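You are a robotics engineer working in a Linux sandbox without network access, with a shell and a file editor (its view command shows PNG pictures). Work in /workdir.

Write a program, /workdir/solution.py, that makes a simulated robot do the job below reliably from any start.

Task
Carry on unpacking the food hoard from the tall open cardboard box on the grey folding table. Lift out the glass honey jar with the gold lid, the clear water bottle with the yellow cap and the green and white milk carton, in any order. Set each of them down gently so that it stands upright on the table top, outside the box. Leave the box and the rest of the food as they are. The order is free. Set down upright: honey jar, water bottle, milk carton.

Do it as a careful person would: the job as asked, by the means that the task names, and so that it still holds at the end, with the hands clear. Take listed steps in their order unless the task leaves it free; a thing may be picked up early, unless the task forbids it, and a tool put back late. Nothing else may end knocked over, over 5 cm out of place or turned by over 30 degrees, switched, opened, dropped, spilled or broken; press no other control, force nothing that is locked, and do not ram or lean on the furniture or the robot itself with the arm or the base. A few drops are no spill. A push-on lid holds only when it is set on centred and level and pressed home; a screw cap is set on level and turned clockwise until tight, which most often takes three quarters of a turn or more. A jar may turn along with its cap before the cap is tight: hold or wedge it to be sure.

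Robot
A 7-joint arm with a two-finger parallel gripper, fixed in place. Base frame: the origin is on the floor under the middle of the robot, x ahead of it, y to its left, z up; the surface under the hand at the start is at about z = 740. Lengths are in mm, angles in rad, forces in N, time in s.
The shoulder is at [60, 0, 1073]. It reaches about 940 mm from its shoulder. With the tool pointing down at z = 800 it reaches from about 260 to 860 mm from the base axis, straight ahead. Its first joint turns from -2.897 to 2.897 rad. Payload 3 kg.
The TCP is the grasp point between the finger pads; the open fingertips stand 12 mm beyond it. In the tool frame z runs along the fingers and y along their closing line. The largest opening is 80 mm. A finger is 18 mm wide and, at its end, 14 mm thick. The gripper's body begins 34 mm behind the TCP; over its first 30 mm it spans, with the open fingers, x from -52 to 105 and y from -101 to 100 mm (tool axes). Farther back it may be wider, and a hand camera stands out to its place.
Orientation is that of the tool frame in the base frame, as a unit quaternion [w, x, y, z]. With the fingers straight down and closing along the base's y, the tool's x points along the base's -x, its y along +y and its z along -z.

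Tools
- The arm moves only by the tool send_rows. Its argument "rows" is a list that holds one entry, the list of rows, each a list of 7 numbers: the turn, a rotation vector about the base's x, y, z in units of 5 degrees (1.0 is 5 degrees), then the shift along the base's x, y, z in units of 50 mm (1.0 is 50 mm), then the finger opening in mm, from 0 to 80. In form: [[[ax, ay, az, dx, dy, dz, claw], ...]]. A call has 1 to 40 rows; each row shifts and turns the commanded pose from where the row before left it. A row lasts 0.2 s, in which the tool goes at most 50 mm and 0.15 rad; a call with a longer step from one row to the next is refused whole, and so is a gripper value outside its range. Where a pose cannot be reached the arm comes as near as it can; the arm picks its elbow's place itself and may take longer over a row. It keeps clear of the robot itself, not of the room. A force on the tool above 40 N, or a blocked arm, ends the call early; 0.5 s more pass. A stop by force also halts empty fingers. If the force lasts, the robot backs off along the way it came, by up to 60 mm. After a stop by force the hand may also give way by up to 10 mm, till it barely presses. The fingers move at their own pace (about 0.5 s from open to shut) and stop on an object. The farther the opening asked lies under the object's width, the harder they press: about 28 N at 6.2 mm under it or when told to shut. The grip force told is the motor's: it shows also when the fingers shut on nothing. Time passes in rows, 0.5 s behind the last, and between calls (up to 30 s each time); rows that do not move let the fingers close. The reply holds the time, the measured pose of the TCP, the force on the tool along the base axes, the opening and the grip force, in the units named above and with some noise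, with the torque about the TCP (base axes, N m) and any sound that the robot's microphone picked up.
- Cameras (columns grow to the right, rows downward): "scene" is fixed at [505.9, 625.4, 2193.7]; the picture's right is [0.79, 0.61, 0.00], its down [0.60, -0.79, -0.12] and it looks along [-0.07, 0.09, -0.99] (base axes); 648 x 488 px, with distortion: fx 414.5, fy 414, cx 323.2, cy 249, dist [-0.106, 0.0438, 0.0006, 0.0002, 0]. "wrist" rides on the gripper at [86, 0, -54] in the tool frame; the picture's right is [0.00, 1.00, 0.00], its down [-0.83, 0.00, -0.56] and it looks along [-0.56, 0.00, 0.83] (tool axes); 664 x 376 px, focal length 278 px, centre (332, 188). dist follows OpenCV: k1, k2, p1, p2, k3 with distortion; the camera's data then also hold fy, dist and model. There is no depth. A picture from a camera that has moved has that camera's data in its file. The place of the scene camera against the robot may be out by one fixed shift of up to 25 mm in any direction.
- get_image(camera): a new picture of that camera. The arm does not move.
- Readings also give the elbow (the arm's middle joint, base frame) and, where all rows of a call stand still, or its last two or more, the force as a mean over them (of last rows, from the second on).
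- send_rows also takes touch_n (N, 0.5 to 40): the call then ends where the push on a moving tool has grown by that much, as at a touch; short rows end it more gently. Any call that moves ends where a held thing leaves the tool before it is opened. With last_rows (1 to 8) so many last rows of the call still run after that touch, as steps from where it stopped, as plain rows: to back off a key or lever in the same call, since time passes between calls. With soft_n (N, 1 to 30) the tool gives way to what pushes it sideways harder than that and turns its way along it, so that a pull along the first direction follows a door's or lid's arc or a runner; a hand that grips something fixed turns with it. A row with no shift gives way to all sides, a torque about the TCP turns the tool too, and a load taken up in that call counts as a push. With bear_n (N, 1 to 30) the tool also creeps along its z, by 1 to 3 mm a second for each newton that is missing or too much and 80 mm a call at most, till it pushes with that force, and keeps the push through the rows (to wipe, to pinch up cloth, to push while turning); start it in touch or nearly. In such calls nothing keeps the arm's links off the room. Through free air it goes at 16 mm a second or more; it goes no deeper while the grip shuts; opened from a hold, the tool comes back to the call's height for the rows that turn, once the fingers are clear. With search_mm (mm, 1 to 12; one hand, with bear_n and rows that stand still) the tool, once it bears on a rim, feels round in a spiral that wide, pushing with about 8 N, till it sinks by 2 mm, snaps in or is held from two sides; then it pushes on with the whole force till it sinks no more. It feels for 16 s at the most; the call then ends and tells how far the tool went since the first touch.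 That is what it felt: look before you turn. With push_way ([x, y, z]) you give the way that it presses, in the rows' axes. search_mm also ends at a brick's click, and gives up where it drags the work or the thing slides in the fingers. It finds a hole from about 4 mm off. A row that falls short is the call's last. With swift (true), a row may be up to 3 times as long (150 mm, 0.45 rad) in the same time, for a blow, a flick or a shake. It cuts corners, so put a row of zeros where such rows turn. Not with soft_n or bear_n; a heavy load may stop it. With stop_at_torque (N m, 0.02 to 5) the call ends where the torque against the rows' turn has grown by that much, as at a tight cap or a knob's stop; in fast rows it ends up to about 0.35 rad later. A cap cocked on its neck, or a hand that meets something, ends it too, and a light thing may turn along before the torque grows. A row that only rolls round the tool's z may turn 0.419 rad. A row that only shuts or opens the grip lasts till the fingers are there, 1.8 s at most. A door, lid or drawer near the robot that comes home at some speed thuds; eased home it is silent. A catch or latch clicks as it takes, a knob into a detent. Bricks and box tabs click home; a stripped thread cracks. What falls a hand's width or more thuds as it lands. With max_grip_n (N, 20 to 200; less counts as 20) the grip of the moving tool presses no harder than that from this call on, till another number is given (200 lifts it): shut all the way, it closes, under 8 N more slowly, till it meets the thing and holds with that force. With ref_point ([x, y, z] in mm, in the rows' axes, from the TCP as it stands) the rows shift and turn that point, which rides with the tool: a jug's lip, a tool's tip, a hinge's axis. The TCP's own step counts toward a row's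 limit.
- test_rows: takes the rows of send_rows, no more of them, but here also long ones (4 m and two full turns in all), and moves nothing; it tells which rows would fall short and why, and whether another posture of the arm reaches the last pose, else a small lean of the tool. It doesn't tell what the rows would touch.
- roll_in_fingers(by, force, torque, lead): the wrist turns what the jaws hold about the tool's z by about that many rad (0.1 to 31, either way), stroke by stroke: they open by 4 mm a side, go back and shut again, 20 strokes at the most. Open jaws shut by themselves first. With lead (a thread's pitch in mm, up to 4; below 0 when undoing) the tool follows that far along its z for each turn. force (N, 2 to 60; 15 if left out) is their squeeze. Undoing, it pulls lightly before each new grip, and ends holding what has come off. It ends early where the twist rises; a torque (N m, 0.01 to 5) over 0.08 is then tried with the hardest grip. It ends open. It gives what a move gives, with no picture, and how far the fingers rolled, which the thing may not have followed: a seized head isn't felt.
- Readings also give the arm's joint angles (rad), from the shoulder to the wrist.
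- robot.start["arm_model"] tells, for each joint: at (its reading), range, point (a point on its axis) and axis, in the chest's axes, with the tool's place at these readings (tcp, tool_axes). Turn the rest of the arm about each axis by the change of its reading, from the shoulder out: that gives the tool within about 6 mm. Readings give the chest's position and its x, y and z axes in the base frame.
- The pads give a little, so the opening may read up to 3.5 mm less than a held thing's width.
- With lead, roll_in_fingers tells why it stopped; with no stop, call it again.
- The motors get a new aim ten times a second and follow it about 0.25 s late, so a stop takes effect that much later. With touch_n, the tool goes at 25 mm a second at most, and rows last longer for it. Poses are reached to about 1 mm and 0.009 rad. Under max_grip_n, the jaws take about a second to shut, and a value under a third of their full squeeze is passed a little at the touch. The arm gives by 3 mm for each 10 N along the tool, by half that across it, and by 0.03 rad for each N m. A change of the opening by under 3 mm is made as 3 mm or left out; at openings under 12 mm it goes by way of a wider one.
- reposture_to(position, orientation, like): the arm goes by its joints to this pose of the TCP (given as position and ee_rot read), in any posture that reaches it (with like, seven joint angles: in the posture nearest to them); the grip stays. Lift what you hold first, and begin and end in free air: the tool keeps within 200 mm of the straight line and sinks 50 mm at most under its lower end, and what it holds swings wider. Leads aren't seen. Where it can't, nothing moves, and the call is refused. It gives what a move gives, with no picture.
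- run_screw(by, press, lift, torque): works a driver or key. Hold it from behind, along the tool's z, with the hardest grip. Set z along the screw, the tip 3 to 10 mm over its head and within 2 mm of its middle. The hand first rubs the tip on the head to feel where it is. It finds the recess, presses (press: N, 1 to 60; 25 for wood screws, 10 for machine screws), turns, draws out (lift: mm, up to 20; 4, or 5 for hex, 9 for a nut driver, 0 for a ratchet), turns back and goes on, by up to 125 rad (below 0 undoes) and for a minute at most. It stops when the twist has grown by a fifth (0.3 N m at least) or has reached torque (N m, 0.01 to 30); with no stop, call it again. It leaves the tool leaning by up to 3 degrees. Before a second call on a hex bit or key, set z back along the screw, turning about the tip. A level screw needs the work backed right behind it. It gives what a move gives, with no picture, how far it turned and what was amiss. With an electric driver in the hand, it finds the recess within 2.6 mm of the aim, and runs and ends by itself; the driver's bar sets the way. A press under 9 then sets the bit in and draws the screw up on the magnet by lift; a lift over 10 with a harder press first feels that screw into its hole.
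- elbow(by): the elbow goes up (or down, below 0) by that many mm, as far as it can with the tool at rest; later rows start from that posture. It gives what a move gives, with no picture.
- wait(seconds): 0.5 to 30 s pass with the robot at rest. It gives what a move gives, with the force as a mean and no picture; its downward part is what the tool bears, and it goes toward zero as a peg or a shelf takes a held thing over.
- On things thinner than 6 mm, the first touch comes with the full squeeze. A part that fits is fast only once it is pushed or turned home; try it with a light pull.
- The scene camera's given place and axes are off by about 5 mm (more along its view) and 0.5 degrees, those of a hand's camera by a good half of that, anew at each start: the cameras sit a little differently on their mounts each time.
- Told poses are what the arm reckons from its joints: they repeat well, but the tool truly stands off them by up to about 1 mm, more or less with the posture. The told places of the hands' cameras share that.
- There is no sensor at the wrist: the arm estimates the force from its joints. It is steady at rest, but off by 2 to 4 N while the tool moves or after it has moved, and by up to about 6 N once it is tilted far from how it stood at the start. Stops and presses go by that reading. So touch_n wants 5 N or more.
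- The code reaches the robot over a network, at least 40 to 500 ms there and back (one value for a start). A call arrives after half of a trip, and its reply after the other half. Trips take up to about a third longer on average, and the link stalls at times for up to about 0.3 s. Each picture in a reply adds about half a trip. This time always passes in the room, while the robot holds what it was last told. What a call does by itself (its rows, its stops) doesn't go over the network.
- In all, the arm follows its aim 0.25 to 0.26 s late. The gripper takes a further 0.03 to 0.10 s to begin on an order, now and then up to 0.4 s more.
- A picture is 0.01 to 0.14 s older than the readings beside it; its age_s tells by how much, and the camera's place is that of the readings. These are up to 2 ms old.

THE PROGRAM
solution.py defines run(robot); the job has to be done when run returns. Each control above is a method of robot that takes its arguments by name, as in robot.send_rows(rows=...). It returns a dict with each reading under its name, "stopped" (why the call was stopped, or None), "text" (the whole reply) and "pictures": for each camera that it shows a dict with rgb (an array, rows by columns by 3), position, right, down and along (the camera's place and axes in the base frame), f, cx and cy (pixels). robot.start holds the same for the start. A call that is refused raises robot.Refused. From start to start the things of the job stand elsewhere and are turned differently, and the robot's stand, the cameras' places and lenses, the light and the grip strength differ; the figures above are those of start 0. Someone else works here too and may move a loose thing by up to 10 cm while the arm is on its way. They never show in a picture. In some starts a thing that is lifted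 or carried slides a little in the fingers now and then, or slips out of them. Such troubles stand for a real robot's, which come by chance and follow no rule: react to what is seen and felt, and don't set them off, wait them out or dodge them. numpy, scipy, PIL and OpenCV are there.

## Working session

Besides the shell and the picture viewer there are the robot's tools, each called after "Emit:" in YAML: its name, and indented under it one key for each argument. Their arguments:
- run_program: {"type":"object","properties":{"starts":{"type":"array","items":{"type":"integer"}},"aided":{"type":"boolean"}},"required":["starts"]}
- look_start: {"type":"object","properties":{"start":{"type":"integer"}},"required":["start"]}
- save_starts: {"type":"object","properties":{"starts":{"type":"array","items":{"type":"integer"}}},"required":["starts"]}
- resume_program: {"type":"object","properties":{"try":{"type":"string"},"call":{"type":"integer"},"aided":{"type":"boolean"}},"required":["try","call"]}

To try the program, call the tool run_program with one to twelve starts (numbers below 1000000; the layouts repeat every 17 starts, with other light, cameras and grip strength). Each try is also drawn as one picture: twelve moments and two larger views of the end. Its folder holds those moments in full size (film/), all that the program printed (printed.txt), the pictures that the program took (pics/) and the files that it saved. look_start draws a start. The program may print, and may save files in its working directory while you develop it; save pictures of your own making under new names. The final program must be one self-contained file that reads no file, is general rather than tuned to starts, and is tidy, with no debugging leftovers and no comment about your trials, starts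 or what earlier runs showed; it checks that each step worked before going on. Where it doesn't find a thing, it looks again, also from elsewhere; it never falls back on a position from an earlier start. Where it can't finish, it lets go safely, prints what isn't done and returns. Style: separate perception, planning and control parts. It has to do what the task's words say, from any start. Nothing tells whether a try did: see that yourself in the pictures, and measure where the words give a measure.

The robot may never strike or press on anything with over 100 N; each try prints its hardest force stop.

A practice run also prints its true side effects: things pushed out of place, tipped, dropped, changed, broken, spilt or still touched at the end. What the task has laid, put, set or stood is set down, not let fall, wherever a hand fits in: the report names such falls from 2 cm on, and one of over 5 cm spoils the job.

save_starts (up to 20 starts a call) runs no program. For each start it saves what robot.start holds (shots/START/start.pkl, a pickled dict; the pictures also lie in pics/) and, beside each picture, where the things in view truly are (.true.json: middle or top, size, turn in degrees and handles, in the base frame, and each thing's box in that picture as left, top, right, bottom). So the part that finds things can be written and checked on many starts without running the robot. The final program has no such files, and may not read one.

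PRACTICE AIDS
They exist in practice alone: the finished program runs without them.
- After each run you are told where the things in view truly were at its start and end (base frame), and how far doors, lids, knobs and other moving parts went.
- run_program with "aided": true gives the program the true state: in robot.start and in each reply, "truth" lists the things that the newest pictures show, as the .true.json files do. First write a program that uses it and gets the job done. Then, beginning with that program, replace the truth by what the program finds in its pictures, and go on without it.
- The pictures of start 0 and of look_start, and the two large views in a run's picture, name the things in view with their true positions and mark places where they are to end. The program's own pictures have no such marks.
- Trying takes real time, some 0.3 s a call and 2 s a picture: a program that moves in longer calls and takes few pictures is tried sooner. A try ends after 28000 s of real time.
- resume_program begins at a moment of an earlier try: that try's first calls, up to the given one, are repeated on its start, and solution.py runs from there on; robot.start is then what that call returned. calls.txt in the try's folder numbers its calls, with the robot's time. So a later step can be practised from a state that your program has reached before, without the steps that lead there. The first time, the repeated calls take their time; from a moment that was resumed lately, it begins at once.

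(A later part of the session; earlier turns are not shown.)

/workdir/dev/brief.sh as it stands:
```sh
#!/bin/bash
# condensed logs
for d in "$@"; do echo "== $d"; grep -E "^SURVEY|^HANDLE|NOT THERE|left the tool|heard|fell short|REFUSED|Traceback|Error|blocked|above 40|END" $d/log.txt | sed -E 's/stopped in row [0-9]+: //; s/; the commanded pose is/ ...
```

```bash
cd /workdir; dev/brief.sh runs/035_start7 runs/035_start24 runs/035_start29; grep -n -A14 "HANDLE honey" runs/035_start7/log.txt | cut -c1-230 | tail -40
```

```text
== runs/035_start7
SURVEY t33 ('in', ['jar [-0.8  0.9 -0.9]', 'bot [-0.7  1.4  2.3]', 'car [0.7 0.2 2.6]'], 'out', [], 2, 'lamp', 0)
HANDLE honey jar [ 470.2  597.9 1034.1] h -30 lean 0 open 80.0 short 0.0 rim False place [160. 720. 812.] merit 49
  25 lift rows t58 [441.0, 601.7, 1117.1] o 0.0 g 15.8 F [-1.1, 0.8, -2.1] q3 0.2  jar rel [ -26   -3 -111] foot 944 tilt 23 FORCED: the held thing left the tool
SURVEY t77 ('in', ['jar LEANS [-17.4   0.2  -0.9]', 'bot [-0.4  1.5  2.1]', 'car [0.9 0.3 2.6]'], 'out', [], 2, 'lamp', 0)
HANDLE honey jar [ 397.6  599.2 1045.1] h -62 lean 0 open 80.0 short 7.0 rim True place [120. 720. 829.] merit 39
SURVEY t142 ('in', ['bot [-0.4  1.2  2.3]', 'car [0.8 0.2 2.9]'], 'out', ['jar [ 3.8  1.3 -0. ]'], 2, 'lamp', 0)
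HANDLE water bottle [ 567.1  529.6 1053.2] h 0 lean 15 open 42.0 short 1.0 rim False place [220.  820.  937.9] merit 40
SURVEY t198 ('in', ['car [0.6 0.3 2.9]'], 'out', ['jar [ 3.4  1.8 -0. ]', 'bot [ 0.8 -1.3 -0. ]'], 2, 'lamp', 0)
HANDLE-EASE milk carton [ 588.4  452.1 1041.9] h 5 lean 5 open 80.0 short 10.0 rim True place [280. 720. 918.] merit 19
SURVEY t243 ('in', ['car [0.2 0.2 3. ]'], 'out', ['jar [ 3.7  1.2 -0. ]', 'bot [ 1.1 -1.5 -0. ]'], 2, 'lamp', 0)
HANDLE-EASE milk carton [ 581.   460.1 1042.9] h 4 lean 5 open 80.0 short 11.0 rim True place [280. 720. 918.] merit 19
SURVEY t287 ('in', ['car [0.7 0.7 2.9]'], 'out', ['jar [ 3.8  1.3 -0. ]', 'bot [ 1.6 -2.2 -0. ]'], 2, 'lamp', 0)
HANDLE milk carton [ 577.6  462.5 1033.9] h 3 lean 5 open 72.0 short 2.0 rim False place [280. 720. 918.] merit 18
SURVEY t343 ('in', [], 'out', ['jar [ 3.8  2.  -0. ]', 'bot [ 1.4 -1.8 -0. ]', 'car [ 1.9  1.4 -0. ]'], 2, 'lamp', 0)
END t 342.7
== runs/035_start24
SURVEY t27 ('in', ['jar [-0.4  0.4  0.8]', 'bot [-0.5  0.2  1. ]', 'car [ 0.2 -0.1  1.4]'], 'out', [], 3, 'lamp', 0)
HANDLE honey jar [ 470.6  597.4 1035.8] h -30 lean 0 open 80.0 short 0.0 rim False place [160. 720. 812.] merit 49
  27 lift rows t50 [473.6, 631.5, 1119.3] o 0.0 g 30.3 F [0.3, 0.9, -0.8] q3 0.1  FORCED: the held thing left the tool
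SURVEY t80 ('in', ['bot [0.1 0.3 0.9]', 'car [-0.4  0.1  1. ]'], 'out', [], 3, 'lamp', 0)
HANDLE water bottle [ 580.6  530.4 1050.8] h 15 lean 20 open 55.0 short 0.0 rim False place [240.  800.  936.8] merit 42
SURVEY t144 ('in', ['car [-0.7  0.1  1.2]'], 'out', ['bot [-0.1 -0.1 -0. ]'], 3, 'lamp', 0)
HANDLE-EASE milk carton [ 590.1  452.  1045.2] h -2 lean 5 open 80.0 short 15.0 rim True place [160. 660. 918.] merit 42
SURVEY t199 ('in', ['car [-0.2 -0.3  0.8]'], 'out', ['bot [-0.   0.1 -0. ]'], 3, 'lamp', 0)
HANDLE milk carton [ 580.6  464.6 1031.8] h -3 lean 5 open 72.0 short 2.0 rim False place [160. 660. 918.] merit 42
SURVEY t262 ('in', [], 'out', ['bot [-0.2 -0.  -0. ]', 'car [ 0.5  0.2 -0. ]'], 3, 'lamp', 0)
SURVEY t290 ('in', [], 'out', ['bot [-0.2 -0.1 -0. ]', 'car [ 0.2  0.5 -0. ]'], 3, 'lamp', 0)
END t 289.6
== runs/035_start29
SURVEY t31 ('in', ['jar [ 1.1  1.3 -1.9]', 'bot [1.4 0.9 0.1]', 'car [ 1.3 -0.1 -0.1]'], 'out', [], 3, 'lamp', 2)
HANDLE honey jar [ 656.1   92.3 1033.1] h -30 lean 0 open 80.0 short 0.0 rim False place [680. 400. 812.] merit 50
  27 lift rows t57 [629.5, 99.1, 1116.3] o 0.0 g 20.2 F [0.0, 0.1, 1.7] q3 0.2  jar rel [ -14    2 -105] foot 958 tilt 7 FORCED: the held thing left the tool
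SURVEY t79 ('in', ['jar LEANS [-5.1  2.8 -0.1]', 'bot [ 1.3  0.9 -0.3]', 'car [ 1.2 -0.2 -0.3]'], 'out', [], 3, 'lamp', 2)
HANDLE honey jar [ 610.9  103.8 1052.9] h -25 lean 0 open 80.0 short 0.0 rim False place [660. 420. 829.] merit 50
SURVEY t144 ('in', ['bot [ 1.4  0.9 -0.4]', 'car [ 1.2 -0.1 -0.2]'], 'out', ['jar [-0.7  0.1 -0. ]'], 3, 'lamp', 2)
HANDLE water bottle [ 676.4  -25.1 1049.6] h 0 lean 0 open 42.0 short 0.0 rim False place [780. 300. 937.] merit 48
SURVEY t203 ('in', ['car [ 1.1 -0.2 -0.5]'], 'out', ['jar [-0.3 -0.  -0. ]', 'bot [ 0.7  0.3 -0. ]'], 3, 'lamp', 2)
HANDLE-EASE milk carton [ 636.1  -95.2 1042.5] h 10 lean 0 open 80.0 short 14.0 rim True place [500. 400. 917.] merit 43
SURVEY t250 ('in', ['car [ 0.8 -0.4 -0.2]'], 'out', ['jar [-0.4  0.3 -0. ]', 'bot [ 0.8  0.4 -0. ]'], 3, 'lamp', 2)
HANDLE milk carton [ 635.8  -81.4 1029.8] h 8 lean 0 open 72.0 short 1.0 rim False place [500. 400. 917.] merit 43
SURVEY t315 ('in', [], 'out', ['jar [-0.2 -0.1 -0. ]', 'bot [ 0.9  0.3 -0. ]', 'car [ 1.2 -0.1 -0. ]'], 3, 'lamp', 2)
END t 314.8
2:HANDLE honey jar [ 470.2  597.9 1034.1] h -30 lean 0 open 80.0 short 0.0 rim False place [160. 720. 812.] merit 49
3-  19 take rows t42 [470.2, 597.3, 1103.6] o 80.0 g 0.0 F [-1.0, 0.5, 0.3] q3 0.1  jar rel [  1   0 -93] foot 963 tilt 0 
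4-  21 take rows t44 [470.5, 598.2, 1082.2] o 80.0 g 0.0 F [0.3, 0.9, 0.9] q3 0.1  jar rel [  0  -1 -71] foot 963 tilt 0 
5-  22 take rows t49 [470.4, 598.1, 1033.4] o 80.0 g 0.1 F [0.0, 2.1, 0.2] q3 0.1  jar rel [  1  -1 -22] foot 963 tilt 0 
6-  23 take rows t51 [470.3, 598.1, 1033.7] o 68.5 g 19.9 F [0.0, 2.0, 0.3] q3 0.1  jar rel [  1   0 -23] foot 963 tilt 0 
7-  24 lift rows t53 [470.4, 597.9, 1047.5] o 61.9 g 6.6 F [-0.2, 1.6, 1.9] q3 0.1  jar rel [  0  -1 -36] foot 963 tilt 0 
8-  25 lift rows t58 [441.0, 601.7, 1117.1] o 0.0 g 15.8 F [-1.1, 0.8, -2.1] q3 0.2  jar rel [ -26   -3 -111] foot 944 tilt 23 FORCED: the held thing left the tool
9-  26 let_go rows t60 [441.0, 601.7, 1117.1] o 79.8 g 0.1 F [-1.0, 0.6, -2.2] q3 0.2  jar rel [ -26   -3 -111] foot 944 tilt 23 
10-  27 let_go rows t62 [440.9, 601.5, 1187.3] o 79.8 g 0.0 F [-1.0, 0.8, -1.5] q3 0.2  jar rel [ -26   -2 -181] foot 944 tilt 23 
11-SURVEY t77 ('in', ['jar LEANS [-17.4   0.2  -0.9]', 'bot [-0.4  1.5  2.1]', 'car [0.9 0.3 2.6]'], 'out', [], 2, 'lamp', 0)
12:HANDLE honey jar [ 397.6  599.2 1045.1] h -62 lean 0 open 80.0 short 7.0 rim True place [120. 720. 829.] merit 39
13-  38 take rows t86 [398.4, 598.7, 1114.7] o 79.8 g 0.1 F [-1.1, 1.5, 0.8] q3 0.1  jar rel [  17    0 -109] foot 944 tilt 23 
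14-  39 take rows t88 [397.8, 598.7, 1092.5] o 79.8 g 0.1 F [-0.2, 0.0, 1.6] q3 0.1  jar rel [ 17   0 -86] foot 944 tilt 23 
15-  40 take rows t93 [398.1, 599.1, 1044.2] o 79.8 g 0.0 F [-0.3, 0.5, 0.9] q3 0.1  jar rel [ 17   0 -38] foot 944 tilt 23 
16-  41 take rows t94 [398.1, 599.1, 1045.4] o 58.4 g 20.0 F [-1.9, 1.6, 1.2] q3 0.1  jar rel [ 17  -1 -39] foot 944 tilt 23 
17-  42 lift rows t96 [398.3, 599.4, 1054.2] o 58.2 g 19.1 F [-1.1, 0.1, -6.9] q3 0.1  jar rel [ 17  -1 -40] foot 952 tilt 22 
18-  43 lift rows t99 [398.0, 598.7, 1156.6] o 58.2 g 19.2 F [-0.8, 0.3, -5.9] q3 0.1  jar rel [ 17  -1 -40] foot 1054 tilt 22 
19-  44 lift rows t102 [397.2, 599.2, 1156.3] o 58.2 g 6.3 F [-0.6, -0.2, -6.7] q3 0.1  jar rel [  1  -1 -45] foot 1061 tilt 2 
20-  45 lift rows t104 [397.4, 599.5, 1156.1] o 58.0 g 19.7 F [-0.5, 0.0, -6.1] q3 0.1  jar rel [  2   0 -46] foot 1061 tilt 2 
21-  46 deliver rows t109 [119.4, 719.6, 867.5] o 58.0 g 19.9 F [-1.1, 1.0, -3.5] q3 0.2  jar rel [  1  -1 -46] foot 772 tilt 2 
22-  47 deliver/lower rows t113 [120.2, 720.0, 834.5] o 58.0 g 20.0 F [0.2, -0.9, -2.2] q3 0.2  jar rel [  1  -1 -46] foot 739 tilt 2 stopped in row 18: the force on the tool changed by as much as was ask
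23-  48 deliver/lower rows t115 [120.4, 720.0, 834.5] o 58.0 g 19.9 F [0.5, -0.7, -1.7] q3 0.2  jar rel [  1  -1 -46] foot 739 tilt 2 stopped in row 4: the force on the tool changed by as much as was aske
24-  49 let_go rows t121 [119.3, 719.4, 834.7] o 80.0 g 0.1 F [0.0, 0.5, 0.3] q3 0.2  jar rel [  3   0 -47] foot 740 tilt 0 
25-  50 let_go rows t123 [119.9, 719.9, 904.3] o 80.0 g 0.2 F [-0.3, 1.1, -1.4] q3 0.2  jar rel [   2   -1 -116] foot 740 tilt 0 
26-SURVEY t142 ('in', ['bot [-0.4  1.2  2.3]', 'car [0.8 0.2 2.9]'], 'out', ['jar [ 3.8  1.3 -0. ]'], 2, 'lamp', 0)
```

```bash
cd /workdir; echo '{"kinds":["honey jar","water bottle"],"n":2,"mode":"tip","offset":[25,45],"part":[0.4,0.8]}' > dev/drop.json
```

```text
(no output)
```

Emit:
run_program:
  starts: [10,0,13]
  aided: true

```text
start 10: the program crashed; ended at 129 s after 59 calls; force stops 0; side effects: hoard box tuck was changed; water is still touched; picture: runs/036_start10/film.png
truly, at the start (base frame, mm): honey jar middle [655.0, 90.0, 1011.0], turned 180.0 degrees; folding table top [890.0, 155.0, 740.0], turned 180.0 degrees; water bottle middle [675.0, -27.0, 960.0], turned 180.0 degrees; long life milk carton middle [635.0, -96.0, 955.0], turned 180.0 degrees; tuck flap middle [435.0, 27.0, 1047.0], turned to 3.0 degrees (shut 0.0, open 90.0); cardboard box lid middle [508.0, 20.0, 1029.0], turned to 180.1 degrees (shut 0.0, open 180.0); lid middle [635.0, -96.0, 1054.0], turned 180.0 degrees; lid middle [675.0, -27.0, 1063.0], turned 180.0 degrees; lid middle [655.0, 90.0, 1056.0], turned 180.0 degrees; locking tab middle [736.0, 13.0, 1001.0], turned to -0.0 degrees (shut 0.0, open 90.0); locking tongue middle [748.0, 13.0, 1017.0], turned to -6.0 degrees (shut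 0.0, open 60.0)
truly, at the end (base frame, mm): honey jar middle [680.0, 399.0, 788.0], turned -171.0 degrees; folding table top [890.0, 155.0, 740.0], turned 180.0 degrees; water bottle middle [778.0, 286.0, 916.0], turned -154.0 degrees; long life milk carton middle [635.0, -96.0, 955.0], turned 180.0 degrees; lid middle [776.0, 299.0, 1019.0], turned -154.0 degrees; lid middle [680.0, 399.0, 832.0], turned -171.0 degrees; can of kidney beans middle [662.0, 91.0, 908.0], turned -70.0 degrees; locking tongue middle [748.0, 13.0, 1017.0], turned to -6.0 degrees (shut 0.0, open 60.0); locking tab middle [736.0, 13.0, 1001.0], turned to -0.0 degrees (shut 0.0, open 90.0); tall cardboard box middle [650.0, 15.0, 885.0], turned 180.0 degrees; trail meal pouch middle [650.0, 33.0, 838.0], turned 180.0 degrees; cardboard box lid middle [519.0, 20.0, 994.0], turned to 210.9 degrees (shut 0.0, open 180.0); can of tomatoes middle [675.0, -27.0, 798.0], turned 180.0 degrees; lid middle [635.0, -96.0, 1054.0], turned 180.0 degrees; tuck flap middle [448.0, 27.0, 974.0], turned to -5.1 degrees (shut 0.0, open 90.0); lunch box lid middle [1043.0, -4.0, 802.0], turned 171.0 degrees
truly, parts that move: tuck flap turns from 0 (shut) to 90 (open) degrees: 3 at the start, -5.1 to 3 on the way, -5.1 at the end; cardboard box lid turns from 0 (shut) to 180 (open) degrees: 180.1 at the start, 180.1 to 210.9 on the way, 210.9 at the end; locking tab turns from 0 (shut) to 90 (open) degrees: -0 at the start, -0 to -0 on the way, -0 at the end; locking tongue turns from 0 (shut) to 60 (open) degrees: -6 at the start, -6 to -6 on the way, -6 at the end
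The robot refused a move: row 1 steps farther than a row can; nothing moved
Traceback (most recent call last):
  File "solution.py", line 1582, in run
    try: _run(spy)
         ~~~~^^^^^
  File "solution.py", line 1505, in run
    unpacker.finish()
    ~~~~~~~~~~~~~~~^^
  File "solution.py", line 1490, in finish
    self._lower(np.array([*self.hand.pose[:2], TABLE_Z + 70.0, *self.hand.pose[3:]]))
    ~~~~~~~~~~~^^^^^^^^^^^^^^^^^^^^^^^^^^^^^^^^^^^^^^^^^^^^^^^^^^^^^^^^^^^^^^^^^^^^^^
  File "solution.py", line 1475, in _lower
    hand.move(shifted(pose, -15.0 * UP), speed=12, touch=self.TABLE_TOUCH)
    ~~~~~~~~~^^^^^^^^^^^^^^^^^^^^^^^^^^^^^^^^^^^^^^^^^^^^^^^^^^^^^^^^^^^^^
  File "solution.py", line 1118, in move
    self.reading = self.robot.send_rows(rows=[self._rows(part)], **options)
                   ~~~~~~~~~~~~~~~~~~~~^^^^^^^^^^^^^^^^^^^^^^^^^^^^^^^^^^^^
  File "solution.py", line 1545, in send_rows
    else: r = s._r.send_rows(**k)
              ~~~~~~~~~~~~~~^^^^^
Refused: row 1 steps farther than a row can; nothing moved

start 0: the program ran to its end; ended at 137 s after 61 calls; force stops 0; side effects: water tipped; honey tipped; water was dropped, not set down; honey was dropped, not set down; honey jar was let fall 5 cm into its place; picture: runs/036_start0/film.png
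truly, at the start (base frame, mm): honey jar middle [519.0, 479.0, 1011.0], turned -135.0 degrees; folding table top [555.0, 774.0, 740.0], turned -135.0 degrees; water bottle middle [616.0, 410.0, 960.0], turned -135.0 degrees; long life milk carton middle [636.0, 333.0, 955.0], turned -135.0 degrees; tuck flap middle [408.0, 278.0, 1047.0], turned to 3.0 degrees (shut 0.0, open 90.0); cardboard box lid middle [464.0, 325.0, 1029.0], turned to 180.1 degrees (shut 0.0, open 180.0); lid middle [519.0, 479.0, 1056.0], turned -135.0 degrees; lid middle [616.0, 410.0, 1063.0], turned -135.0 degrees; lid middle [636.0, 333.0, 1054.0], turned -135.0 degrees; can of kidney beans middle [523.0, 484.0, 908.0], turned -25.0 degrees
truly, at the end (base frame, mm): honey jar middle [279.0, 613.0, 774.0], turned 113.0 degrees; folding table top [555.0, 774.0, 740.0], turned -135.0 degrees; water bottle middle [300.0, 706.0, 771.0], turned -115.0 degrees; long life milk carton middle [636.0, 333.0, 955.0], turned -135.0 degrees; lid middle [238.0, 595.0, 773.0], turned 113.0 degrees; lid middle [393.0, 662.0, 770.0], turned -115.0 degrees; can of kidney beans middle [523.0, 484.0, 908.0], turned -25.0 degrees
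truly, parts that move: tuck flap turns from 0 (shut) to 90 (open) degrees: 3 at the start, 3 to 3 on the way, 3 at the end; cardboard box lid turns from 0 (shut) to 180 (open) degrees: 180.1 at the start, 180.1 to 180.2 on the way, 180.2 at the end; locking tongue turns from 0 (shut) to 60 (open) degrees: -6 at the start, -6 to -6 on the way, -6 at the end; locking tab turns from 0 (shut) to 90 (open) degrees: -0 at the start, -0 to -0 on the way, -0 at the end
The honey jar slipped out of the fingers; looking for it.
The water bottle slipped out of the fingers; looking for it.
The robot refused a move: row 1 steps farther than a row can; nothing moved
Not done: not seen upright on the table: honey jar, water bottle, milk carton.

start 13: the program ran to its end; ended at 753 s after 314 calls; force stops 1, the hardest at 40 N; side effects: none; picture: runs/036_start13/film.png
truly, at the start (base frame, mm): honey jar middle [501.0, 448.0, 1011.0], turned -135.0 degrees; folding table top [590.0, 739.0, 740.0], turned -135.0 degrees; water bottle middle [598.0, 380.0, 960.0], turned -135.0 degrees; long life milk carton middle [619.0, 303.0, 955.0], turned -135.0 degrees; lid middle [501.0, 448.0, 1056.0], turned -135.0 degrees; tuck flap middle [390.0, 248.0, 1047.0], turned to 3.0 degrees (shut 0.0, open 90.0); cardboard box lid middle [447.0, 295.0, 1029.0], turned to 180.1 degrees (shut 0.0, open 180.0); lid middle [598.0, 380.0, 1063.0], turned -135.0 degrees; lid middle [619.0, 303.0, 1054.0], turned -135.0 degrees; locking tongue middle [622.0, 459.0, 1017.0], turned to -6.0 degrees (shut 0.0, open 60.0); locking tab middle [613.0, 450.0, 1001.0], turned to -0.0 degrees (shut 0.0, open 90.0); can of kidney beans middle [505.0, 453.0, 908.0], turned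 -25.0 degrees
truly, at the end (base frame, mm): honey jar middle [240.0, 739.0, 788.0], turned -134.0 degrees; folding table top [590.0, 739.0, 740.0], turned -135.0 degrees; water bottle middle [245.0, 583.0, 846.0], turned -135.0 degrees; long life milk carton middle [420.0, 700.0, 841.0], turned -117.0 degrees; cardboard box lid middle [447.0, 295.0, 1024.0], turned to 184.0 degrees (shut 0.0, open 180.0); tuck flap middle [391.0, 248.0, 1038.0], turned to -1.6 degrees (shut 0.0, open 90.0); locking tongue middle [622.0, 459.0, 1017.0], turned to -6.0 degrees (shut 0.0, open 60.0); locking tab middle [613.0, 450.0, 1001.0], turned to -0.1 degrees (shut 0.0, open 90.0); can of kidney beans middle [505.0, 453.0, 908.0], turned -25.0 degrees; tall cardboard box middle [551.0, 391.0, 885.0], turned -135.0 degrees; lid middle [245.0, 583.0, 950.0], turned -135.0 degrees; lid middle [420.0, 700.0, 941.0], turned -117.0 degrees; trail meal pouch middle [538.0, 404.0, 838.0], turned -135.0 degrees; can of tomatoes middle [598.0, 380.0, 798.0], turned -135.0 degrees; can of tomatoes middle [619.0, 303.0, 798.0], turned -135.0 degrees
truly, parts that move: tuck flap turns from 0 (shut) to 90 (open) degrees: 3 at the start, -1.6 to 3 on the way, -1.6 at the end; cardboard box lid turns from 0 (shut) to 180 (open) degrees: 180.1 at the start, 180.1 to 184 on the way, 184 at the end; locking tongue turns from 0 (shut) to 60 (open) degrees: -6 at the start, -6 to -6 on the way, -6 at the end; locking tab turns from 0 (shut) to 90 (open) degrees: -0 at the start, -0.1 to -0 on the way, -0.1 at the end
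The honey jar slipped out of the fingers; looking for it.
The honey jar slipped out of the fingers; looking for it.
The honey jar slipped out of the fingers; looking for it.
The honey jar slipped out of the fingers; looking for it.
The milk carton did not get to its place; putting it back.
Done: the honey jar, the water bottle and the milk carton stand on the table.
```

```bash
cd /workdir; cut -c1-240 runs/036_start10/log.txt | tail -42
```

```text
  29 deliver/lower rows t62 [679.3, 399.0, 989.1] o 68.8 g 35.2 F [0.8, -1.1, -5.6] q3 0.5  jar rel [  1  -1 -23] foot 912 tilt 8 FORCED: the held thing left the tool
  30 deliver/lower rows t70 [678.7, 398.9, 895.9] o 68.8 g 35.2 F [0.3, -0.7, -5.2] q3 0.5  jar rel [  0   0 -23] foot 821 tilt 5 
  31 deliver/lower rows t78 [679.3, 399.9, 811.8] o 68.8 g 35.2 F [0.0, -0.9, -3.8] q3 0.5  jar rel [  0   0 -23] foot 739 tilt 2 stopped in row 38: the force on the tool changed by as much as was ask
  32 let_go rows t84 [679.6, 399.9, 811.9] o 79.7 g 0.1 F [-0.6, -0.3, 0.3] q3 0.5  jar rel [  0  -1 -24] foot 740 tilt 0 
  33 let_go rows t86 [679.5, 399.5, 882.1] o 79.7 g 0.1 F [-0.6, -0.3, -2.7] q3 0.5  jar rel [  0   0 -94] foot 740 tilt 0 
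SURVEY t103 ('in', ['bot [ 1.4  0.8 -0.7]', 'car [ 1.1  0.4 -0.5]'], 'out', ['jar [ 1.6  1.7 -0. ]'], 3, 'lamp', 2)
HANDLE water bottle [ 676.4  -26.2 1049.3] h 0 lean 0 open 42.0 short 0.0 rim False place [780. 300. 937.] merit 46
  47 take rows t108 [677.7, -25.4, 1119.4] o 41.6 g 0.1 F [-0.7, -1.5, 0.2] q3 0.0  bot rel [  -3   -2 -159] foot 853 tilt 0 
  49 take rows t110 [676.5, -26.9, 1096.8] o 41.6 g 0.1 F [-0.6, -0.2, 0.2] q3 0.0  bot rel [  -2    0 -137] foot 853 tilt 0 
  50 take rows t114 [676.9, -26.7, 1048.6] o 41.6 g 0.1 F [-1.6, -2.0, -0.6] q3 0.0  bot rel [ -2   0 -89] foot 853 tilt 0 
  51 take rows t116 [677.0, -26.7, 1048.4] o 27.5 g 35.4 F [-1.0, -1.3, 0.8] q3 0.0  bot rel [ -2   0 -88] foot 853 tilt 0 
  52 lift rows t118 [677.2, -26.8, 1060.6] o 27.5 g 35.1 F [-0.3, -0.2, -5.4] q3 0.0  bot rel [ -2   0 -89] foot 866 tilt 0 
  53 lift rows t121 [677.0, -26.3, 1261.8] o 27.5 g 34.8 F [-0.8, -0.2, -5.5] q3 0.0  bot rel [ -1  -1 -89] foot 1066 tilt 1 
  54 deliver rows t126 [779.7, 299.8, 975.5] o 27.2 g 34.4 F [-0.7, -0.9, -3.5] q3 0.2  bot rel [ -2  -1 -88] foot 780 tilt 0 
  55 deliver/lower rows t129 [777.9, 298.7, 1004.8] o 26.9 g 34.9 F [-0.6, 0.5, -4.8] q3 0.0  bot rel [  0 -14 -89] foot 805 tilt 8 FORCED: the held thing left the tool
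Traceback (most recent call last):
  File "solution.py", line 1582, in run
    try: _run(spy)
         ~~~~^^^^^
  File "solution.py", line 1505, in run
    unpacker.finish()
    ~~~~~~~~~~~~~~~^^
  File "solution.py", line 1490, in finish
    self._lower(np.array([*self.hand.pose[:2], TABLE_Z + 70.0, *self.hand.pose[3:]]))
    ~~~~~~~~~~~^^^^^^^^^^^^^^^^^^^^^^^^^^^^^^^^^^^^^^^^^^^^^^^^^^^^^^^^^^^^^^^^^^^^^^
  File "solution.py", line 1475, in _lower
    hand.move(shifted(pose, -15.0 * UP), speed=12, touch=self.TABLE_TOUCH)
    ~~~~~~~~~^^^^^^^^^^^^^^^^^^^^^^^^^^^^^^^^^^^^^^^^^^^^^^^^^^^^^^^^^^^^^
  File "solution.py", line 1118, in move
    self.reading = self.robot.send_rows(rows=[self._rows(part)], **options)
                   ~~~~~~~~~~~~~~~~~~~~^^^^^^^^^^^^^^^^^^^^^^^^^^^^^^^^^^^^
  File "solution.py", line 1545, in send_rows
    else: r = s._r.send_rows(**k)
              ~~~~~~~~~~~~~~^^^^^
Refused: row 1 steps farther than a row can; nothing moved

END t 128.7
```

```bash
cd /workdir; cut -c1-240 runs/036_start0/log.txt | tail -22; dev/brief.sh runs/036_start13
```

```text
  21 take rows t42 [518.1, 478.9, 1103.7] o 79.9 g 0.1 F [-0.1, 0.4, 0.5] q3 0.0  jar rel [  1   0 -93] foot 963 tilt 0 
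  23 take rows t44 [517.9, 479.3, 1081.9] o 79.9 g 0.0 F [0.9, -1.5, 1.4] q3 0.0  jar rel [  1   0 -71] foot 963 tilt 0 
  24 take rows t48 [518.0, 478.9, 1032.8] o 79.9 g 0.2 F [0.6, 0.2, 0.6] q3 0.0  jar rel [  1   0 -22] foot 963 tilt 0 
  25 take rows t50 [518.1, 478.8, 1032.9] o 67.7 g 28.2 F [0.7, -0.3, 0.8] q3 0.0  jar rel [  1   0 -22] foot 963 tilt 0 
  26 lift rows t51 [518.1, 478.7, 1044.7] o 67.7 g 28.0 F [0.4, -1.2, -5.3] q3 0.0  jar rel [  1   0 -22] foot 975 tilt 0 
  27 lift rows t54 [518.5, 478.4, 1136.8] o 67.7 g 27.7 F [-1.6, -1.7, -4.5] q3 0.0  jar rel [  0   1 -22] foot 1067 tilt 0 
  28 deliver rows t58 [280.1, 640.0, 850.1] o 67.7 g 27.6 F [1.3, -1.6, -4.6] q3 0.1  jar rel [  1   0 -22] foot 780 tilt 0 
  29 deliver/lower rows t68 [279.1, 639.8, 990.0] o 0.0 g 21.2 F [-0.4, -1.3, 0.1] q3 -0.2  jar rel [  -5  -15 -215] foot 737 tilt 90 FORCED: the held thing left the tool
  30 let_go rows t70 [279.3, 640.0, 990.4] o 79.9 g 0.1 F [0.0, -1.0, 0.6] q3 -0.2  jar rel [  -5  -15 -215] foot 737 tilt 90 
  31 let_go rows t72 [280.1, 640.0, 1059.9] o 79.9 g 0.0 F [1.8, -1.3, -0.6] q3 -0.2  jar rel [  -6  -15 -285] foot 737 tilt 90 
SURVEY t94 ('in', ['bot [-0.2  0.5 -0.6]', 'car [ 0.8 -0.5 -0.6]'], 'out', ['jar LIES [-3.8 -2.1  0. ] yaw 24'], 3, 'lamp', 0)
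HANDLE water bottle [ 615.6  410.3 1049.3] h 0 lean 5 open 42.0 short 0.0 rim False place [220. 740. 937.] merit 46
  49 take rows t109 [616.0, 410.5, 1120.2] o 41.9 g 0.2 F [-1.2, -1.1, 0.1] q3 -0.3  bot rel [   0    0 -160] foot 853 tilt 0 
  51 take rows t111 [615.4, 410.1, 1096.8] o 41.9 g 0.1 F [0.2, -1.7, -0.4] q3 -0.3  bot rel [   1    0 -137] foot 853 tilt 0 
  52 take rows t115 [615.6, 410.7, 1048.9] o 41.9 g 0.0 F [0.1, -0.2, 2.4] q3 -0.3  bot rel [  0  -1 -89] foot 853 tilt 0 
  53 take rows t117 [615.6, 410.7, 1049.1] o 26.8 g 27.6 F [-0.2, -0.5, 2.5] q3 -0.3  bot rel [ -1   0 -89] foot 853 tilt 0 
  54 lift rows t118 [615.2, 410.7, 1060.5] o 26.3 g 27.7 F [0.0, -1.2, -4.3] q3 -0.3  bot rel [  1   0 -90] foot 864 tilt 0 
  55 lift rows t122 [615.6, 410.7, 1261.1] o 25.7 g 28.1 F [1.2, -1.0, -3.1] q3 -0.2  bot rel [  2   1 -90] foot 1063 tilt 2 
  56 deliver rows t128 [219.2, 740.2, 974.7] o 25.6 g 28.4 F [-0.5, 0.6, -2.5] q3 -0.1  bot rel [  2   1 -91] foot 777 tilt 2 
  57 deliver/lower rows t135 [218.3, 738.8, 1084.1] o 0.0 g 19.1 F [-0.4, -0.5, 0.6] q3 0.2  FORCED: the held thing left the tool
  58 let_go rows t137 [218.8, 738.8, 1083.6] o 79.7 g 0.1 F [2.0, 0.9, -0.8] q3 0.2  
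END t 136.6
== runs/036_start13
SURVEY t52 ('in', ['jar [-0.9  1.6  1. ]', 'bot [-0.5  1.3  0.5]', 'car [-0.3  0.2  0. ]'], 'out', [], 4, 'lamp', 0)
HANDLE honey jar [ 500.1  449.6 1036. ] h -15 lean 0 open 80.0 short 0.0 rim False place [360. 680. 812.] merit 50
  35 lift rows t77 [500.7, 449.5, 1110.9] o 0.0 g 20.2 F [-0.6, 0.6, 0.2] q3 0.1  jar rel [   0    0 -100] foot 963 tilt 0 the held thing left the tool 
SURVEY t119 ('in', ['jar [-1.1  0.9  1.4]', 'bot [-0.6  1.2  1. ]', 'car [-0.4  0.2  0.6]'], 'out', [], 4, 'lamp', 0)
HANDLE honey jar [ 499.9  449.9 1036.4] h -15 lean 0 open 80.0 short 0.0 rim False place [300. 640. 812.] merit 49
  64 lift rows t146 [500.4, 450.0, 1124.9] o 0.0 g 19.7 F [-0.2, 0.7, -0.4] q3 0.0  jar rel [ -12    9 -114] foot 963 tilt 0 the held thing left the tool 
SURVEY t187 ('in', ['jar [-1.2  1.2  1.1]', 'bot [-0.6  1.4  1.3]', 'car [-0.3  0.3  0.7]'], 'out', [], 4, 'lamp', 0)
HANDLE honey jar [ 486.8  460.2 1036.1] h 0 lean 0 open 80.0 short 0.0 rim False place [360. 680. 812.] merit 50
  93 lift rows t214 [487.1, 459.8, 1128.0] o 0.0 g 20.7 F [-0.7, -0.7, -1.1] q3 0.0  jar rel [  -5    2 -117] foot 963 tilt 0 the held thing left the tool 
SURVEY t256 ('in', ['jar [-1.5  0.7  0.9]', 'bot [-0.6  1.2  1. ]', 'car [-0.4  0.3  0.6]'], 'out', [], 4, 'lamp', 0)
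HANDLE honey jar [ 480.5  462.7 1035.9] h -60 lean 0 open 80.0 short 0.0 rim False place [300. 640. 812.] merit 50
  124 deliver/lower rows t298 [300.1, 640.4, 989.9] o 0.0 g 20.1 F [-0.2, 0.0, -0.2] q3 0.3  FORCED: the held thing left the tool
SURVEY t348 ('in', ['bot [-0.7  1.3  0.9]', 'car [-0.4  0.2  0.1]'], 'out', ['jar [-0.6  1.9  0. ]'], 4, 'lamp', 0)
HANDLE honey jar [240.4 628.9 812. ] h 0 lean 0 open 80.0 short 0.0 rim False place [240. 740. 812.] merit 53
SURVEY t430 ('in', ['bot [-0.4  1.4  0.6]', 'car [-0.1  0.2 -0. ]'], 'out', ['jar [-2.5  1.5  0. ]'], 4, 'lamp', 0)
HANDLE water bottle [ 597.6  381.4 1050.6] h 0 lean 0 open 42.0 short 0.0 rim False place [240. 580. 937.] merit 46
  192 deliver/lower rows t467 [240.4, 580.0, 1114.7] o 25.5 g 25.8 F [-0.7, -0.2, -4.1] q3 0.2  bot rel [  4   2 -91] foot 916 tilt 3 FORCED: the held thing left the tool
SURVEY t533 ('in', ['car [-0.1  0.2 -0.1]'], 'out', ['jar [-2.4  1.7  0. ]', 'bot [-1.3  2.7 -0. ]'], 4, 'lamp', 0)
HANDLE-EASE milk carton [ 618.9  303.2 1043.9] h 17 lean 0 open 80.0 short 15.0 rim True place [400. 680. 917.] merit 46
SURVEY t603 ('in', ['car [0.  0.4 0.6]'], 'out', ['jar [-2.2  1.7  0. ]', 'bot [-1.1  2.6 -0. ]'], 4, 'lamp', 0)
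HANDLE milk carton [ 608.   315.4 1030.6] h 15 lean 0 open 72.0 short 1.0 rim False place [420. 680. 917.] merit 45
SURVEY t673 ('in', ['car [0.3 0.5 0.5]'], 'out', ['jar [-2.1  1.7  0. ]', 'bot [-1.2  2.7 -0. ]'], 4, 'lamp', 0)
HANDLE milk carton [ 606.3  317.5 1030.5] h 15 lean 0 open 80.0 short 1.0 rim False place [420. 700. 917.] merit 45
SURVEY t752 ('in', [], 'out', ['jar [-2.   1.6  0. ]', 'bot [-1.1  2.7 -0. ]', 'car [-0.8  0.6 -0. ]'], 4, 'lamp', 0)
END t 751.7
```

```bash
cd /workdir; cut -c1-220 runs/036_start13/log.txt | grep -v "^SURVEY" | sed -E 's/stopped in row [0-9]+: //' | head -42; echo ...; cut -c1-240 runs/036_start13/log.txt | tail -34
```

```text
HANDLE honey jar [ 500.1  449.6 1036. ] h -15 lean 0 open 80.0 short 0.0 rim False place [360. 680. 812.] merit 50
  29 take rows t64 [501.3, 448.9, 1106.0] o 80.1 g 0.0 F [-0.1, 0.8, 2.0] q3 0.0  jar rel [  0  -1 -95] foot 963 tilt 0 
  31 take rows t66 [501.2, 449.4, 1084.3] o 80.1 g 0.1 F [0.5, -0.1, 1.2] q3 0.0  jar rel [  0  -1 -73] foot 963 tilt 0 
  32 take rows t71 [501.2, 449.7, 1035.3] o 80.1 g 0.0 F [0.0, 0.2, 2.0] q3 0.0  jar rel [  0  -2 -24] foot 963 tilt 0 
  33 take rows t73 [501.3, 449.6, 1035.5] o 67.5 g 26.4 F [-0.1, 0.0, 1.8] q3 0.0  jar rel [  0  -1 -24] foot 963 tilt 0 
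  34 lift rows t75 [501.0, 449.3, 1047.2] o 67.5 g 26.0 F [-0.1, -0.1, -5.5] q3 0.0  jar rel [  0   0 -24] foot 975 tilt 0 
  35 lift rows t77 [500.7, 449.5, 1110.9] o 0.0 g 20.2 F [-0.6, 0.6, 0.2] q3 0.1  jar rel [   0    0 -100] foot 963 tilt 0 the held thing left the tool; the commanded pose is 
  36 let_go rows t79 [500.7, 449.7, 1111.0] o 80.1 g 0.0 F [-0.5, 0.5, 0.5] q3 0.1  jar rel [   0   -1 -100] foot 963 tilt 0 
  37 let_go rows t81 [500.8, 448.8, 1180.8] o 80.1 g 0.0 F [-0.8, 0.1, -1.6] q3 0.1  jar rel [   0    0 -170] foot 963 tilt 0 
HANDLE honey jar [ 499.9  449.9 1036.4] h -15 lean 0 open 80.0 short 0.0 rim False place [300. 640. 812.] merit 49
  58 take rows t133 [500.1, 449.7, 1106.2] o 80.1 g 0.1 F [0.3, 0.1, 2.4] q3 0.0  jar rel [  1  -1 -95] foot 963 tilt 0 
  60 take rows t135 [500.5, 449.8, 1084.3] o 80.1 g 0.1 F [-0.3, -0.1, 1.9] q3 0.0  jar rel [  0  -1 -73] foot 963 tilt 0 
  61 take rows t140 [500.4, 450.0, 1035.6] o 80.1 g 0.1 F [-0.8, -0.6, 2.3] q3 0.0  jar rel [  1  -1 -25] foot 963 tilt 0 
  62 take rows t142 [500.5, 449.5, 1035.7] o 67.5 g 26.2 F [-1.1, -0.5, 2.0] q3 0.0  jar rel [  0   0 -25] foot 963 tilt 0 
  63 lift rows t144 [500.3, 449.1, 1047.5] o 67.5 g 25.5 F [-0.6, -0.8, -5.0] q3 0.0  jar rel [  0   0 -24] foot 975 tilt 0 
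  64 lift rows t146 [500.4, 450.0, 1124.9] o 0.0 g 19.7 F [-0.2, 0.7, -0.4] q3 0.0  jar rel [ -12    9 -114] foot 963 tilt 0 the held thing left the tool; the commanded pose is 
  65 let_go rows t148 [500.4, 449.8, 1124.9] o 80.1 g 0.0 F [-0.6, 0.8, 0.2] q3 0.0  jar rel [ -12    9 -114] foot 963 tilt 0 
  66 let_go rows t150 [500.2, 449.5, 1195.1] o 80.1 g 0.2 F [-1.7, -0.2, -1.2] q3 0.1  jar rel [ -12   10 -184] foot 963 tilt 0 
HANDLE honey jar [ 486.8  460.2 1036.1] h 0 lean 0 open 80.0 short 0.0 rim False place [360. 680. 812.] merit 50
  87 take rows t200 [486.8, 459.4, 1106.3] o 80.1 g 0.0 F [-0.6, 0.7, 1.5] q3 0.0  jar rel [  1   0 -95] foot 963 tilt 0 
  89 take rows t203 [487.2, 459.7, 1084.3] o 80.1 g 0.0 F [-0.8, -0.9, 2.0] q3 0.0  jar rel [  1  -1 -73] foot 963 tilt 0 
  90 take rows t208 [487.4, 460.1, 1035.4] o 80.1 g 0.0 F [-1.3, -0.5, 0.7] q3 0.0  jar rel [  1  -1 -24] foot 963 tilt 0 
  91 take rows t210 [487.1, 459.9, 1035.6] o 69.7 g 25.8 F [-1.5, -0.8, 0.4] q3 0.0  jar rel [  0  -1 -25] foot 963 tilt 0 
  92 lift rows t212 [486.8, 459.7, 1047.2] o 69.7 g 25.7 F [-0.6, 0.3, -5.8] q3 0.0  jar rel [  0  -1 -24] foot 975 tilt 0 
  93 lift rows t214 [487.1, 459.8, 1128.0] o 0.0 g 20.7 F [-0.7, -0.7, -1.1] q3 0.0  jar rel [  -5    2 -117] foot 963 tilt 0 the held thing left the tool; the commanded pose is 
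  94 let_go rows t216 [487.1, 459.9, 1128.1] o 79.9 g 0.1 F [-0.4, -0.6, -0.7] q3 0.0  jar rel [  -5    2 -117] foot 963 tilt 0 
  95 let_go rows t218 [487.0, 459.6, 1197.7] o 79.9 g 0.1 F [0.0, 0.2, -0.8] q3 0.1  jar rel [  -5    2 -187] foot 963 tilt 0 
HANDLE honey jar [ 480.5  462.7 1035.9] h -60 lean 0 open 80.0 short 0.0 rim False place [300. 640. 812.] merit 50
  116 take rows t269 [480.9, 463.6, 1106.1] o 79.9 g 0.0 F [-1.0, 0.0, 1.4] q3 0.1  jar rel [  1  -2 -95] foot 963 tilt 0 
  118 take rows t271 [480.9, 462.7, 1085.0] o 79.9 g 0.0 F [-0.7, 0.5, 1.5] q3 0.1  jar rel [  1  -1 -74] foot 963 tilt 0 
  119 take rows t276 [480.8, 462.8, 1035.9] o 79.9 g 0.0 F [-1.5, 0.2, 0.3] q3 0.1  jar rel [  1  -1 -25] foot 963 tilt 0 
  120 take rows t278 [480.7, 462.9, 1036.0] o 69.5 g 25.8 F [-1.9, 0.3, 0.0] q3 0.1  jar rel [  1  -1 -25] foot 963 tilt 0 
  121 lift rows t280 [480.3, 462.8, 1048.4] o 69.5 g 26.1 F [-0.4, 0.3, -5.1] q3 0.1  jar rel [  2  -1 -24] foot 975 tilt 0 
  122 lift rows t282 [480.8, 463.0, 1137.8] o 66.7 g 26.4 F [-0.3, 0.0, -5.7] q3 0.1  jar rel [  2  -1 -30] foot 1054 tilt 6 
  123 deliver rows t287 [299.9, 640.8, 849.6] o 66.7 g 25.8 F [-0.1, 0.2, -3.6] q3 0.2  jar rel [  2  -2 -31] foot 766 tilt 6 
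  124 deliver/lower rows t298 [300.1, 640.4, 989.9] o 0.0 g 20.1 F [-0.2, 0.0, -0.2] q3 0.3  FORCED: the held thing left the tool
  125 let_go rows t300 [299.7, 640.7, 990.2] o 80.1 g 0.1 F [-0.3, 0.0, -0.2] q3 0.3  
  126 let_go rows t302 [299.7, 640.5, 1059.8] o 80.1 g 0.1 F [-1.1, 0.4, -0.5] q3 0.3  
HANDLE honey jar [240.4 628.9 812. ] h 0 lean 0 open 80.0 short 0.0 rim False place [240. 740. 812.] merit 53
  152 take rows t360 [239.5, 629.4, 882.6] o 80.1 g 0.0 F [-0.1, -0.4, 0.8] q3 0.0  jar rel [  2  -2 -95] foot 740 tilt 0 
  154 take rows t363 [240.1, 629.4, 859.3] o 80.1 g 0.1 F [-0.3, 0.6, 2.6] q3 0.0  jar rel [  1  -2 -71] foot 740 tilt 0 
  155 take rows t368 [240.0, 629.5, 811.0] o 80.1 g 0.1 F [-0.1, 0.0, 1.2] q3 -0.0  jar rel [  1  -2 -23] foot 740 tilt 0 
...
  220 take rows t541 [618.8, 303.3, 1091.7] o 80.1 g 0.0 F [-0.2, -0.8, 0.4] q3 -0.2  car rel [   0    0 -137] foot 853 tilt 0 
  221 take rows t546 [619.0, 303.0, 1043.3] o 80.1 g 0.2 F [-1.1, -0.2, 0.7] q3 -0.2  car rel [  0   0 -88] foot 853 tilt 0 
  222 take rows t548 [619.0, 303.1, 1042.8] o 59.2 g 26.3 F [-1.2, -0.3, 0.7] q3 -0.2  car rel [  0   0 -88] foot 853 tilt 0 
  223 ease rows t549 [618.2, 304.0, 1046.7] o 59.2 g 26.3 F [-1.3, -0.3, -6.0] q3 -0.2  car rel [  0  -1 -88] foot 857 tilt 0 
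  224 ease rows t552 [608.2, 314.4, 1049.5] o 59.2 g 25.1 F [-0.8, -0.8, -4.6] q3 -0.2  car rel [  0   0 -88] foot 860 tilt 0 
  225 ease rows t554 [608.6, 314.0, 1043.9] o 59.2 g 25.9 F [-1.1, 0.1, -4.3] q3 -0.2  car rel [ -1   0 -88] foot 854 tilt 0 
  226 let_go rows t560 [608.7, 314.0, 1044.2] o 80.1 g 0.1 F [-1.3, 0.3, -0.5] q3 -0.2  car rel [ -1   1 -89] foot 853 tilt 0 
  227 let_go rows t562 [608.3, 314.2, 1114.4] o 80.1 g 0.1 F [-0.1, -0.4, -1.7] q3 -0.1  car rel [   0    1 -159] foot 853 tilt 0 
SURVEY t603 ('in', ['car [0.  0.4 0.6]'], 'out', ['jar [-2.2  1.7  0. ]', 'bot [-1.1  2.6 -0. ]'], 4, 'lamp', 0)
HANDLE milk carton [ 608.   315.4 1030.6] h 15 lean 0 open 72.0 short 1.0 rim False place [420. 680. 917.] merit 45
  249 take rows t607 [607.6, 315.0, 1100.6] o 71.9 g 0.0 F [0.1, -1.4, 0.6] q3 -0.2  car rel [   0    0 -146] foot 853 tilt 0 
  251 take rows t610 [607.5, 315.1, 1078.8] o 71.9 g 0.2 F [0.1, -0.6, 1.8] q3 -0.2  car rel [   0    0 -124] foot 853 tilt 0 
  252 take rows t615 [608.1, 315.2, 1030.2] o 71.9 g 0.0 F [-1.1, -0.5, 1.2] q3 -0.2  car rel [  0   0 -75] foot 853 tilt 0 
  253 take rows t616 [608.2, 315.1, 1030.2] o 59.4 g 25.8 F [-0.8, -1.0, 1.2] q3 -0.2  car rel [  0   0 -75] foot 853 tilt 0 
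  254 lift rows t618 [607.6, 315.2, 1041.7] o 59.4 g 25.8 F [-0.3, -0.4, -5.5] q3 -0.2  car rel [  0   0 -75] foot 865 tilt 0 
  255 lift rows t620 [608.7, 314.7, 1062.0] o 60.1 g 0.1 F [-0.4, 0.2, -1.1] q3 -0.2  car rel [  -3    2 -107] foot 853 tilt 0 stopped in row 4: the force on the tool passed its limit at 40 N (the 
  256  rows t622 [607.8, 315.0, 1061.6] o 26.2 g 25.9 F [-0.7, 0.2, -1.1] q3 -0.2  car rel [  -1    1 -107] foot 853 tilt 1 
  257 lower rows t624 [607.7, 315.5, 1061.6] o 26.2 g 25.5 F [-0.9, 0.3, -0.9] q3 -0.1  car rel [  -1    0 -107] foot 853 tilt 0 stopped in row 4: the force on the tool changed by as much as was aske
  258 let_go rows t630 [607.6, 315.5, 1061.5] o 72.4 g 0.1 F [-0.7, -0.2, -1.1] q3 -0.1  car rel [  -2    2 -106] foot 853 tilt 0 
  259 let_go rows t632 [607.6, 315.2, 1131.2] o 72.4 g 0.1 F [-0.8, -0.5, -1.6] q3 -0.1  car rel [  -2    2 -176] foot 853 tilt 0 
SURVEY t673 ('in', ['car [0.3 0.5 0.5]'], 'out', ['jar [-2.1  1.7  0. ]', 'bot [-1.2  2.7 -0. ]'], 4, 'lamp', 0)
HANDLE milk carton [ 606.3  317.5 1030.5] h 15 lean 0 open 80.0 short 1.0 rim False place [420. 700. 917.] merit 45
  281 take rows t678 [607.3, 316.6, 1100.4] o 80.1 g 0.0 F [-0.8, -0.8, 1.5] q3 -0.2  car rel [  -1    0 -145] foot 853 tilt 0 
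  283 take rows t680 [606.0, 317.6, 1078.0] o 80.1 g 0.1 F [-0.9, -0.4, 1.7] q3 -0.2  car rel [   0   -1 -123] foot 853 tilt 0 
  284 take rows t685 [606.5, 318.0, 1030.5] o 80.1 g 0.1 F [-1.1, 0.2, 2.1] q3 -0.2  car rel [  0  -1 -76] foot 853 tilt 0 
  285 take rows t687 [606.6, 317.8, 1030.4] o 59.4 g 25.7 F [-0.9, -0.1, 1.9] q3 -0.2  car rel [ -1  -1 -75] foot 853 tilt 0 
  286 lift rows t689 [605.9, 317.7, 1041.8] o 59.4 g 25.5 F [-1.1, 0.2, -5.7] q3 -0.2  car rel [ -1  -1 -76] foot 865 tilt 0 
  287 lift rows t692 [606.3, 317.7, 1241.5] o 59.4 g 25.9 F [-0.4, -0.8, -5.2] q3 -0.1  car rel [  0  -1 -76] foot 1064 tilt 0 
  288 deliver rows t698 [420.1, 699.8, 954.6] o 59.4 g 26.1 F [-0.7, -0.8, -4.3] q3 0.1  car rel [  0  -1 -76] foot 777 tilt 0 
  289 deliver/lower rows t703 [420.3, 700.3, 917.1] o 59.4 g 25.8 F [-0.5, 1.0, -0.4] q3 0.1  car rel [  0   0 -75] foot 740 tilt 0 stopped in row 20: the force on the tool changed by as much as was ask
  290 let_go rows t709 [420.2, 699.8, 916.8] o 80.1 g 0.1 F [-0.9, 0.3, 0.7] q3 0.1  car rel [  0   0 -76] foot 740 tilt 0 
  291 let_go rows t711 [420.1, 700.0, 987.8] o 80.1 g 0.0 F [-0.4, 0.0, -2.5] q3 0.1  car rel [   0    0 -147] foot 740 tilt 0 
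SURVEY t752 ('in', [], 'out', ['jar [-2.   1.6  0. ]', 'bot [-1.1  2.7 -0. ]', 'car [-0.8  0.6 -0. ]'], 4, 'lamp', 0)
END t 751.7
```

```bash
cd /workdir; cut -c1-240 runs/036_start10/log.txt | head -12; cat dev/slides.py; cat dev/joints.py
```

```text
SURVEY t26 ('in', ['jar [ 1.7  1.1 -0.9]', 'bot [ 1.3  0.6 -0.7]', 'car [ 1.2  0.3 -0.3]'], 'out', [], 3, 'lamp', 1)
HANDLE honey jar [ 656.7   91.1 1034.1] h -30 lean 0 open 80.0 short 0.0 rim False place [680. 400. 812.] merit 50
  21 take rows t38 [656.2, 90.2, 1104.4] o 80.0 g 0.1 F [-0.4, -1.0, 0.2] q3 0.2  jar rel [ -1   0 -93] foot 963 tilt 0 
  23 take rows t40 [657.1, 90.4, 1082.0] o 80.0 g 0.0 F [0.1, -1.6, 2.3] q3 0.2  jar rel [ -2   0 -71] foot 963 tilt 0 
  24 take rows t45 [656.9, 90.0, 1034.0] o 80.0 g 0.0 F [-0.5, -1.3, 0.5] q3 0.2  jar rel [ -2   0 -23] foot 963 tilt 0 
  25 take rows t46 [656.9, 90.0, 1034.1] o 68.8 g 35.2 F [-0.6, -1.2, 0.3] q3 0.2  jar rel [ -2   0 -23] foot 963 tilt 0 
  26 lift rows t48 [656.8, 90.0, 1045.5] o 68.8 g 34.6 F [0.0, -2.0, -6.6] q3 0.2  jar rel [ -2   0 -22] foot 975 tilt 0 
  27 lift rows t50 [656.6, 91.0, 1136.9] o 68.8 g 34.8 F [-0.6, -2.3, -5.9] q3 0.2  jar rel [ -2   0 -23] foot 1066 tilt 0 
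  28 deliver rows t55 [679.9, 400.1, 849.6] o 68.8 g 35.0 F [-1.1, -0.8, -4.0] q3 0.3  jar rel [ -2   0 -23] foot 779 tilt 1 
  29 deliver/lower rows t62 [679.3, 399.0, 989.1] o 68.8 g 35.2 F [0.8, -1.1, -5.6] q3 0.5  jar rel [  1  -1 -23] foot 912 tilt 8 FORCED: the held thing left the tool
  30 deliver/lower rows t70 [678.7, 398.9, 895.9] o 68.8 g 35.2 F [0.3, -0.7, -5.2] q3 0.5  jar rel [  0   0 -23] foot 821 tilt 5 
  31 deliver/lower rows t78 [679.3, 399.9, 811.8] o 68.8 g 35.2 F [0.0, -0.9, -3.8] q3 0.5  jar rel [  0   0 -23] foot 739 tilt 2 stopped in row 38: the force on the tool changed by as much as was ask
import re,sys,glob
for r in sorted(sum([glob.glob(p) for p in sys.argv[1:]],[])):
    blocks=re.split(r'(?m)^(?=HANDLE)',open(r+'/log.txt').read())[1:]
    for b in blocks:
        h=b.split('\n')[0]; name=h.split()[2][:3]
        rows=[(l.split()[1],float(re.search(r' o (\S+)',l)[1]),re.search(name+r' rel \[([^\]]*)\] foot (\d+) tilt (\d+)',l)) for l in b.split('\n')[1:] if ' rows ' in l and 'survey' not in l]
        rows=[(w,o,[int(x) for x in m[1].split()],int(m[3])) for w,o,m in rows if m]
        take=[x for x in rows if x[0]=='take']; low=[x for x in rows if x[0]=='deliver/lower']; go=[x for x in rows if x[0]=='let_go']
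        if not (take and low): continue
        slide=take[-1][2][2]-low[-1][2][2]; mt=max(x[3] for x in rows)
        if slide>2 or mt>2 or (go and max(abs(v) for v in go[-1][2][:2])>7):
            print(r[5:],name,re.search(r'lean \d+',h)[0],re.search(r'short \S+',h)[0],'open',[x[1] for x in rows if x[0] in('lift','deliver')],'z',[x[2][2] for x in rows if x[0] in('lift','deliver')],'slide',slide,'tilt',[x[3] for x in rows[3:]],'end',go[-1][2][:2] if go else None)
import sys,pickle,numpy as np
np.set_printoptions(suppress=True, precision=2, linewidth=200)
n=int(sys.argv[1])
for r in sys.argv[2:]:
    print(r)
    for k,who,q,p,e in pickle.load(open(r+'/joints.pkl','rb'))[:n]: print(' ',k,who[-30:],'b %.2f r %d z %d'%(np.arctan2(p[1],p[0]-60),np.hypot(p[1],p[0]-60),p[2]),np.array(q),np.round(e).astype(int))
```

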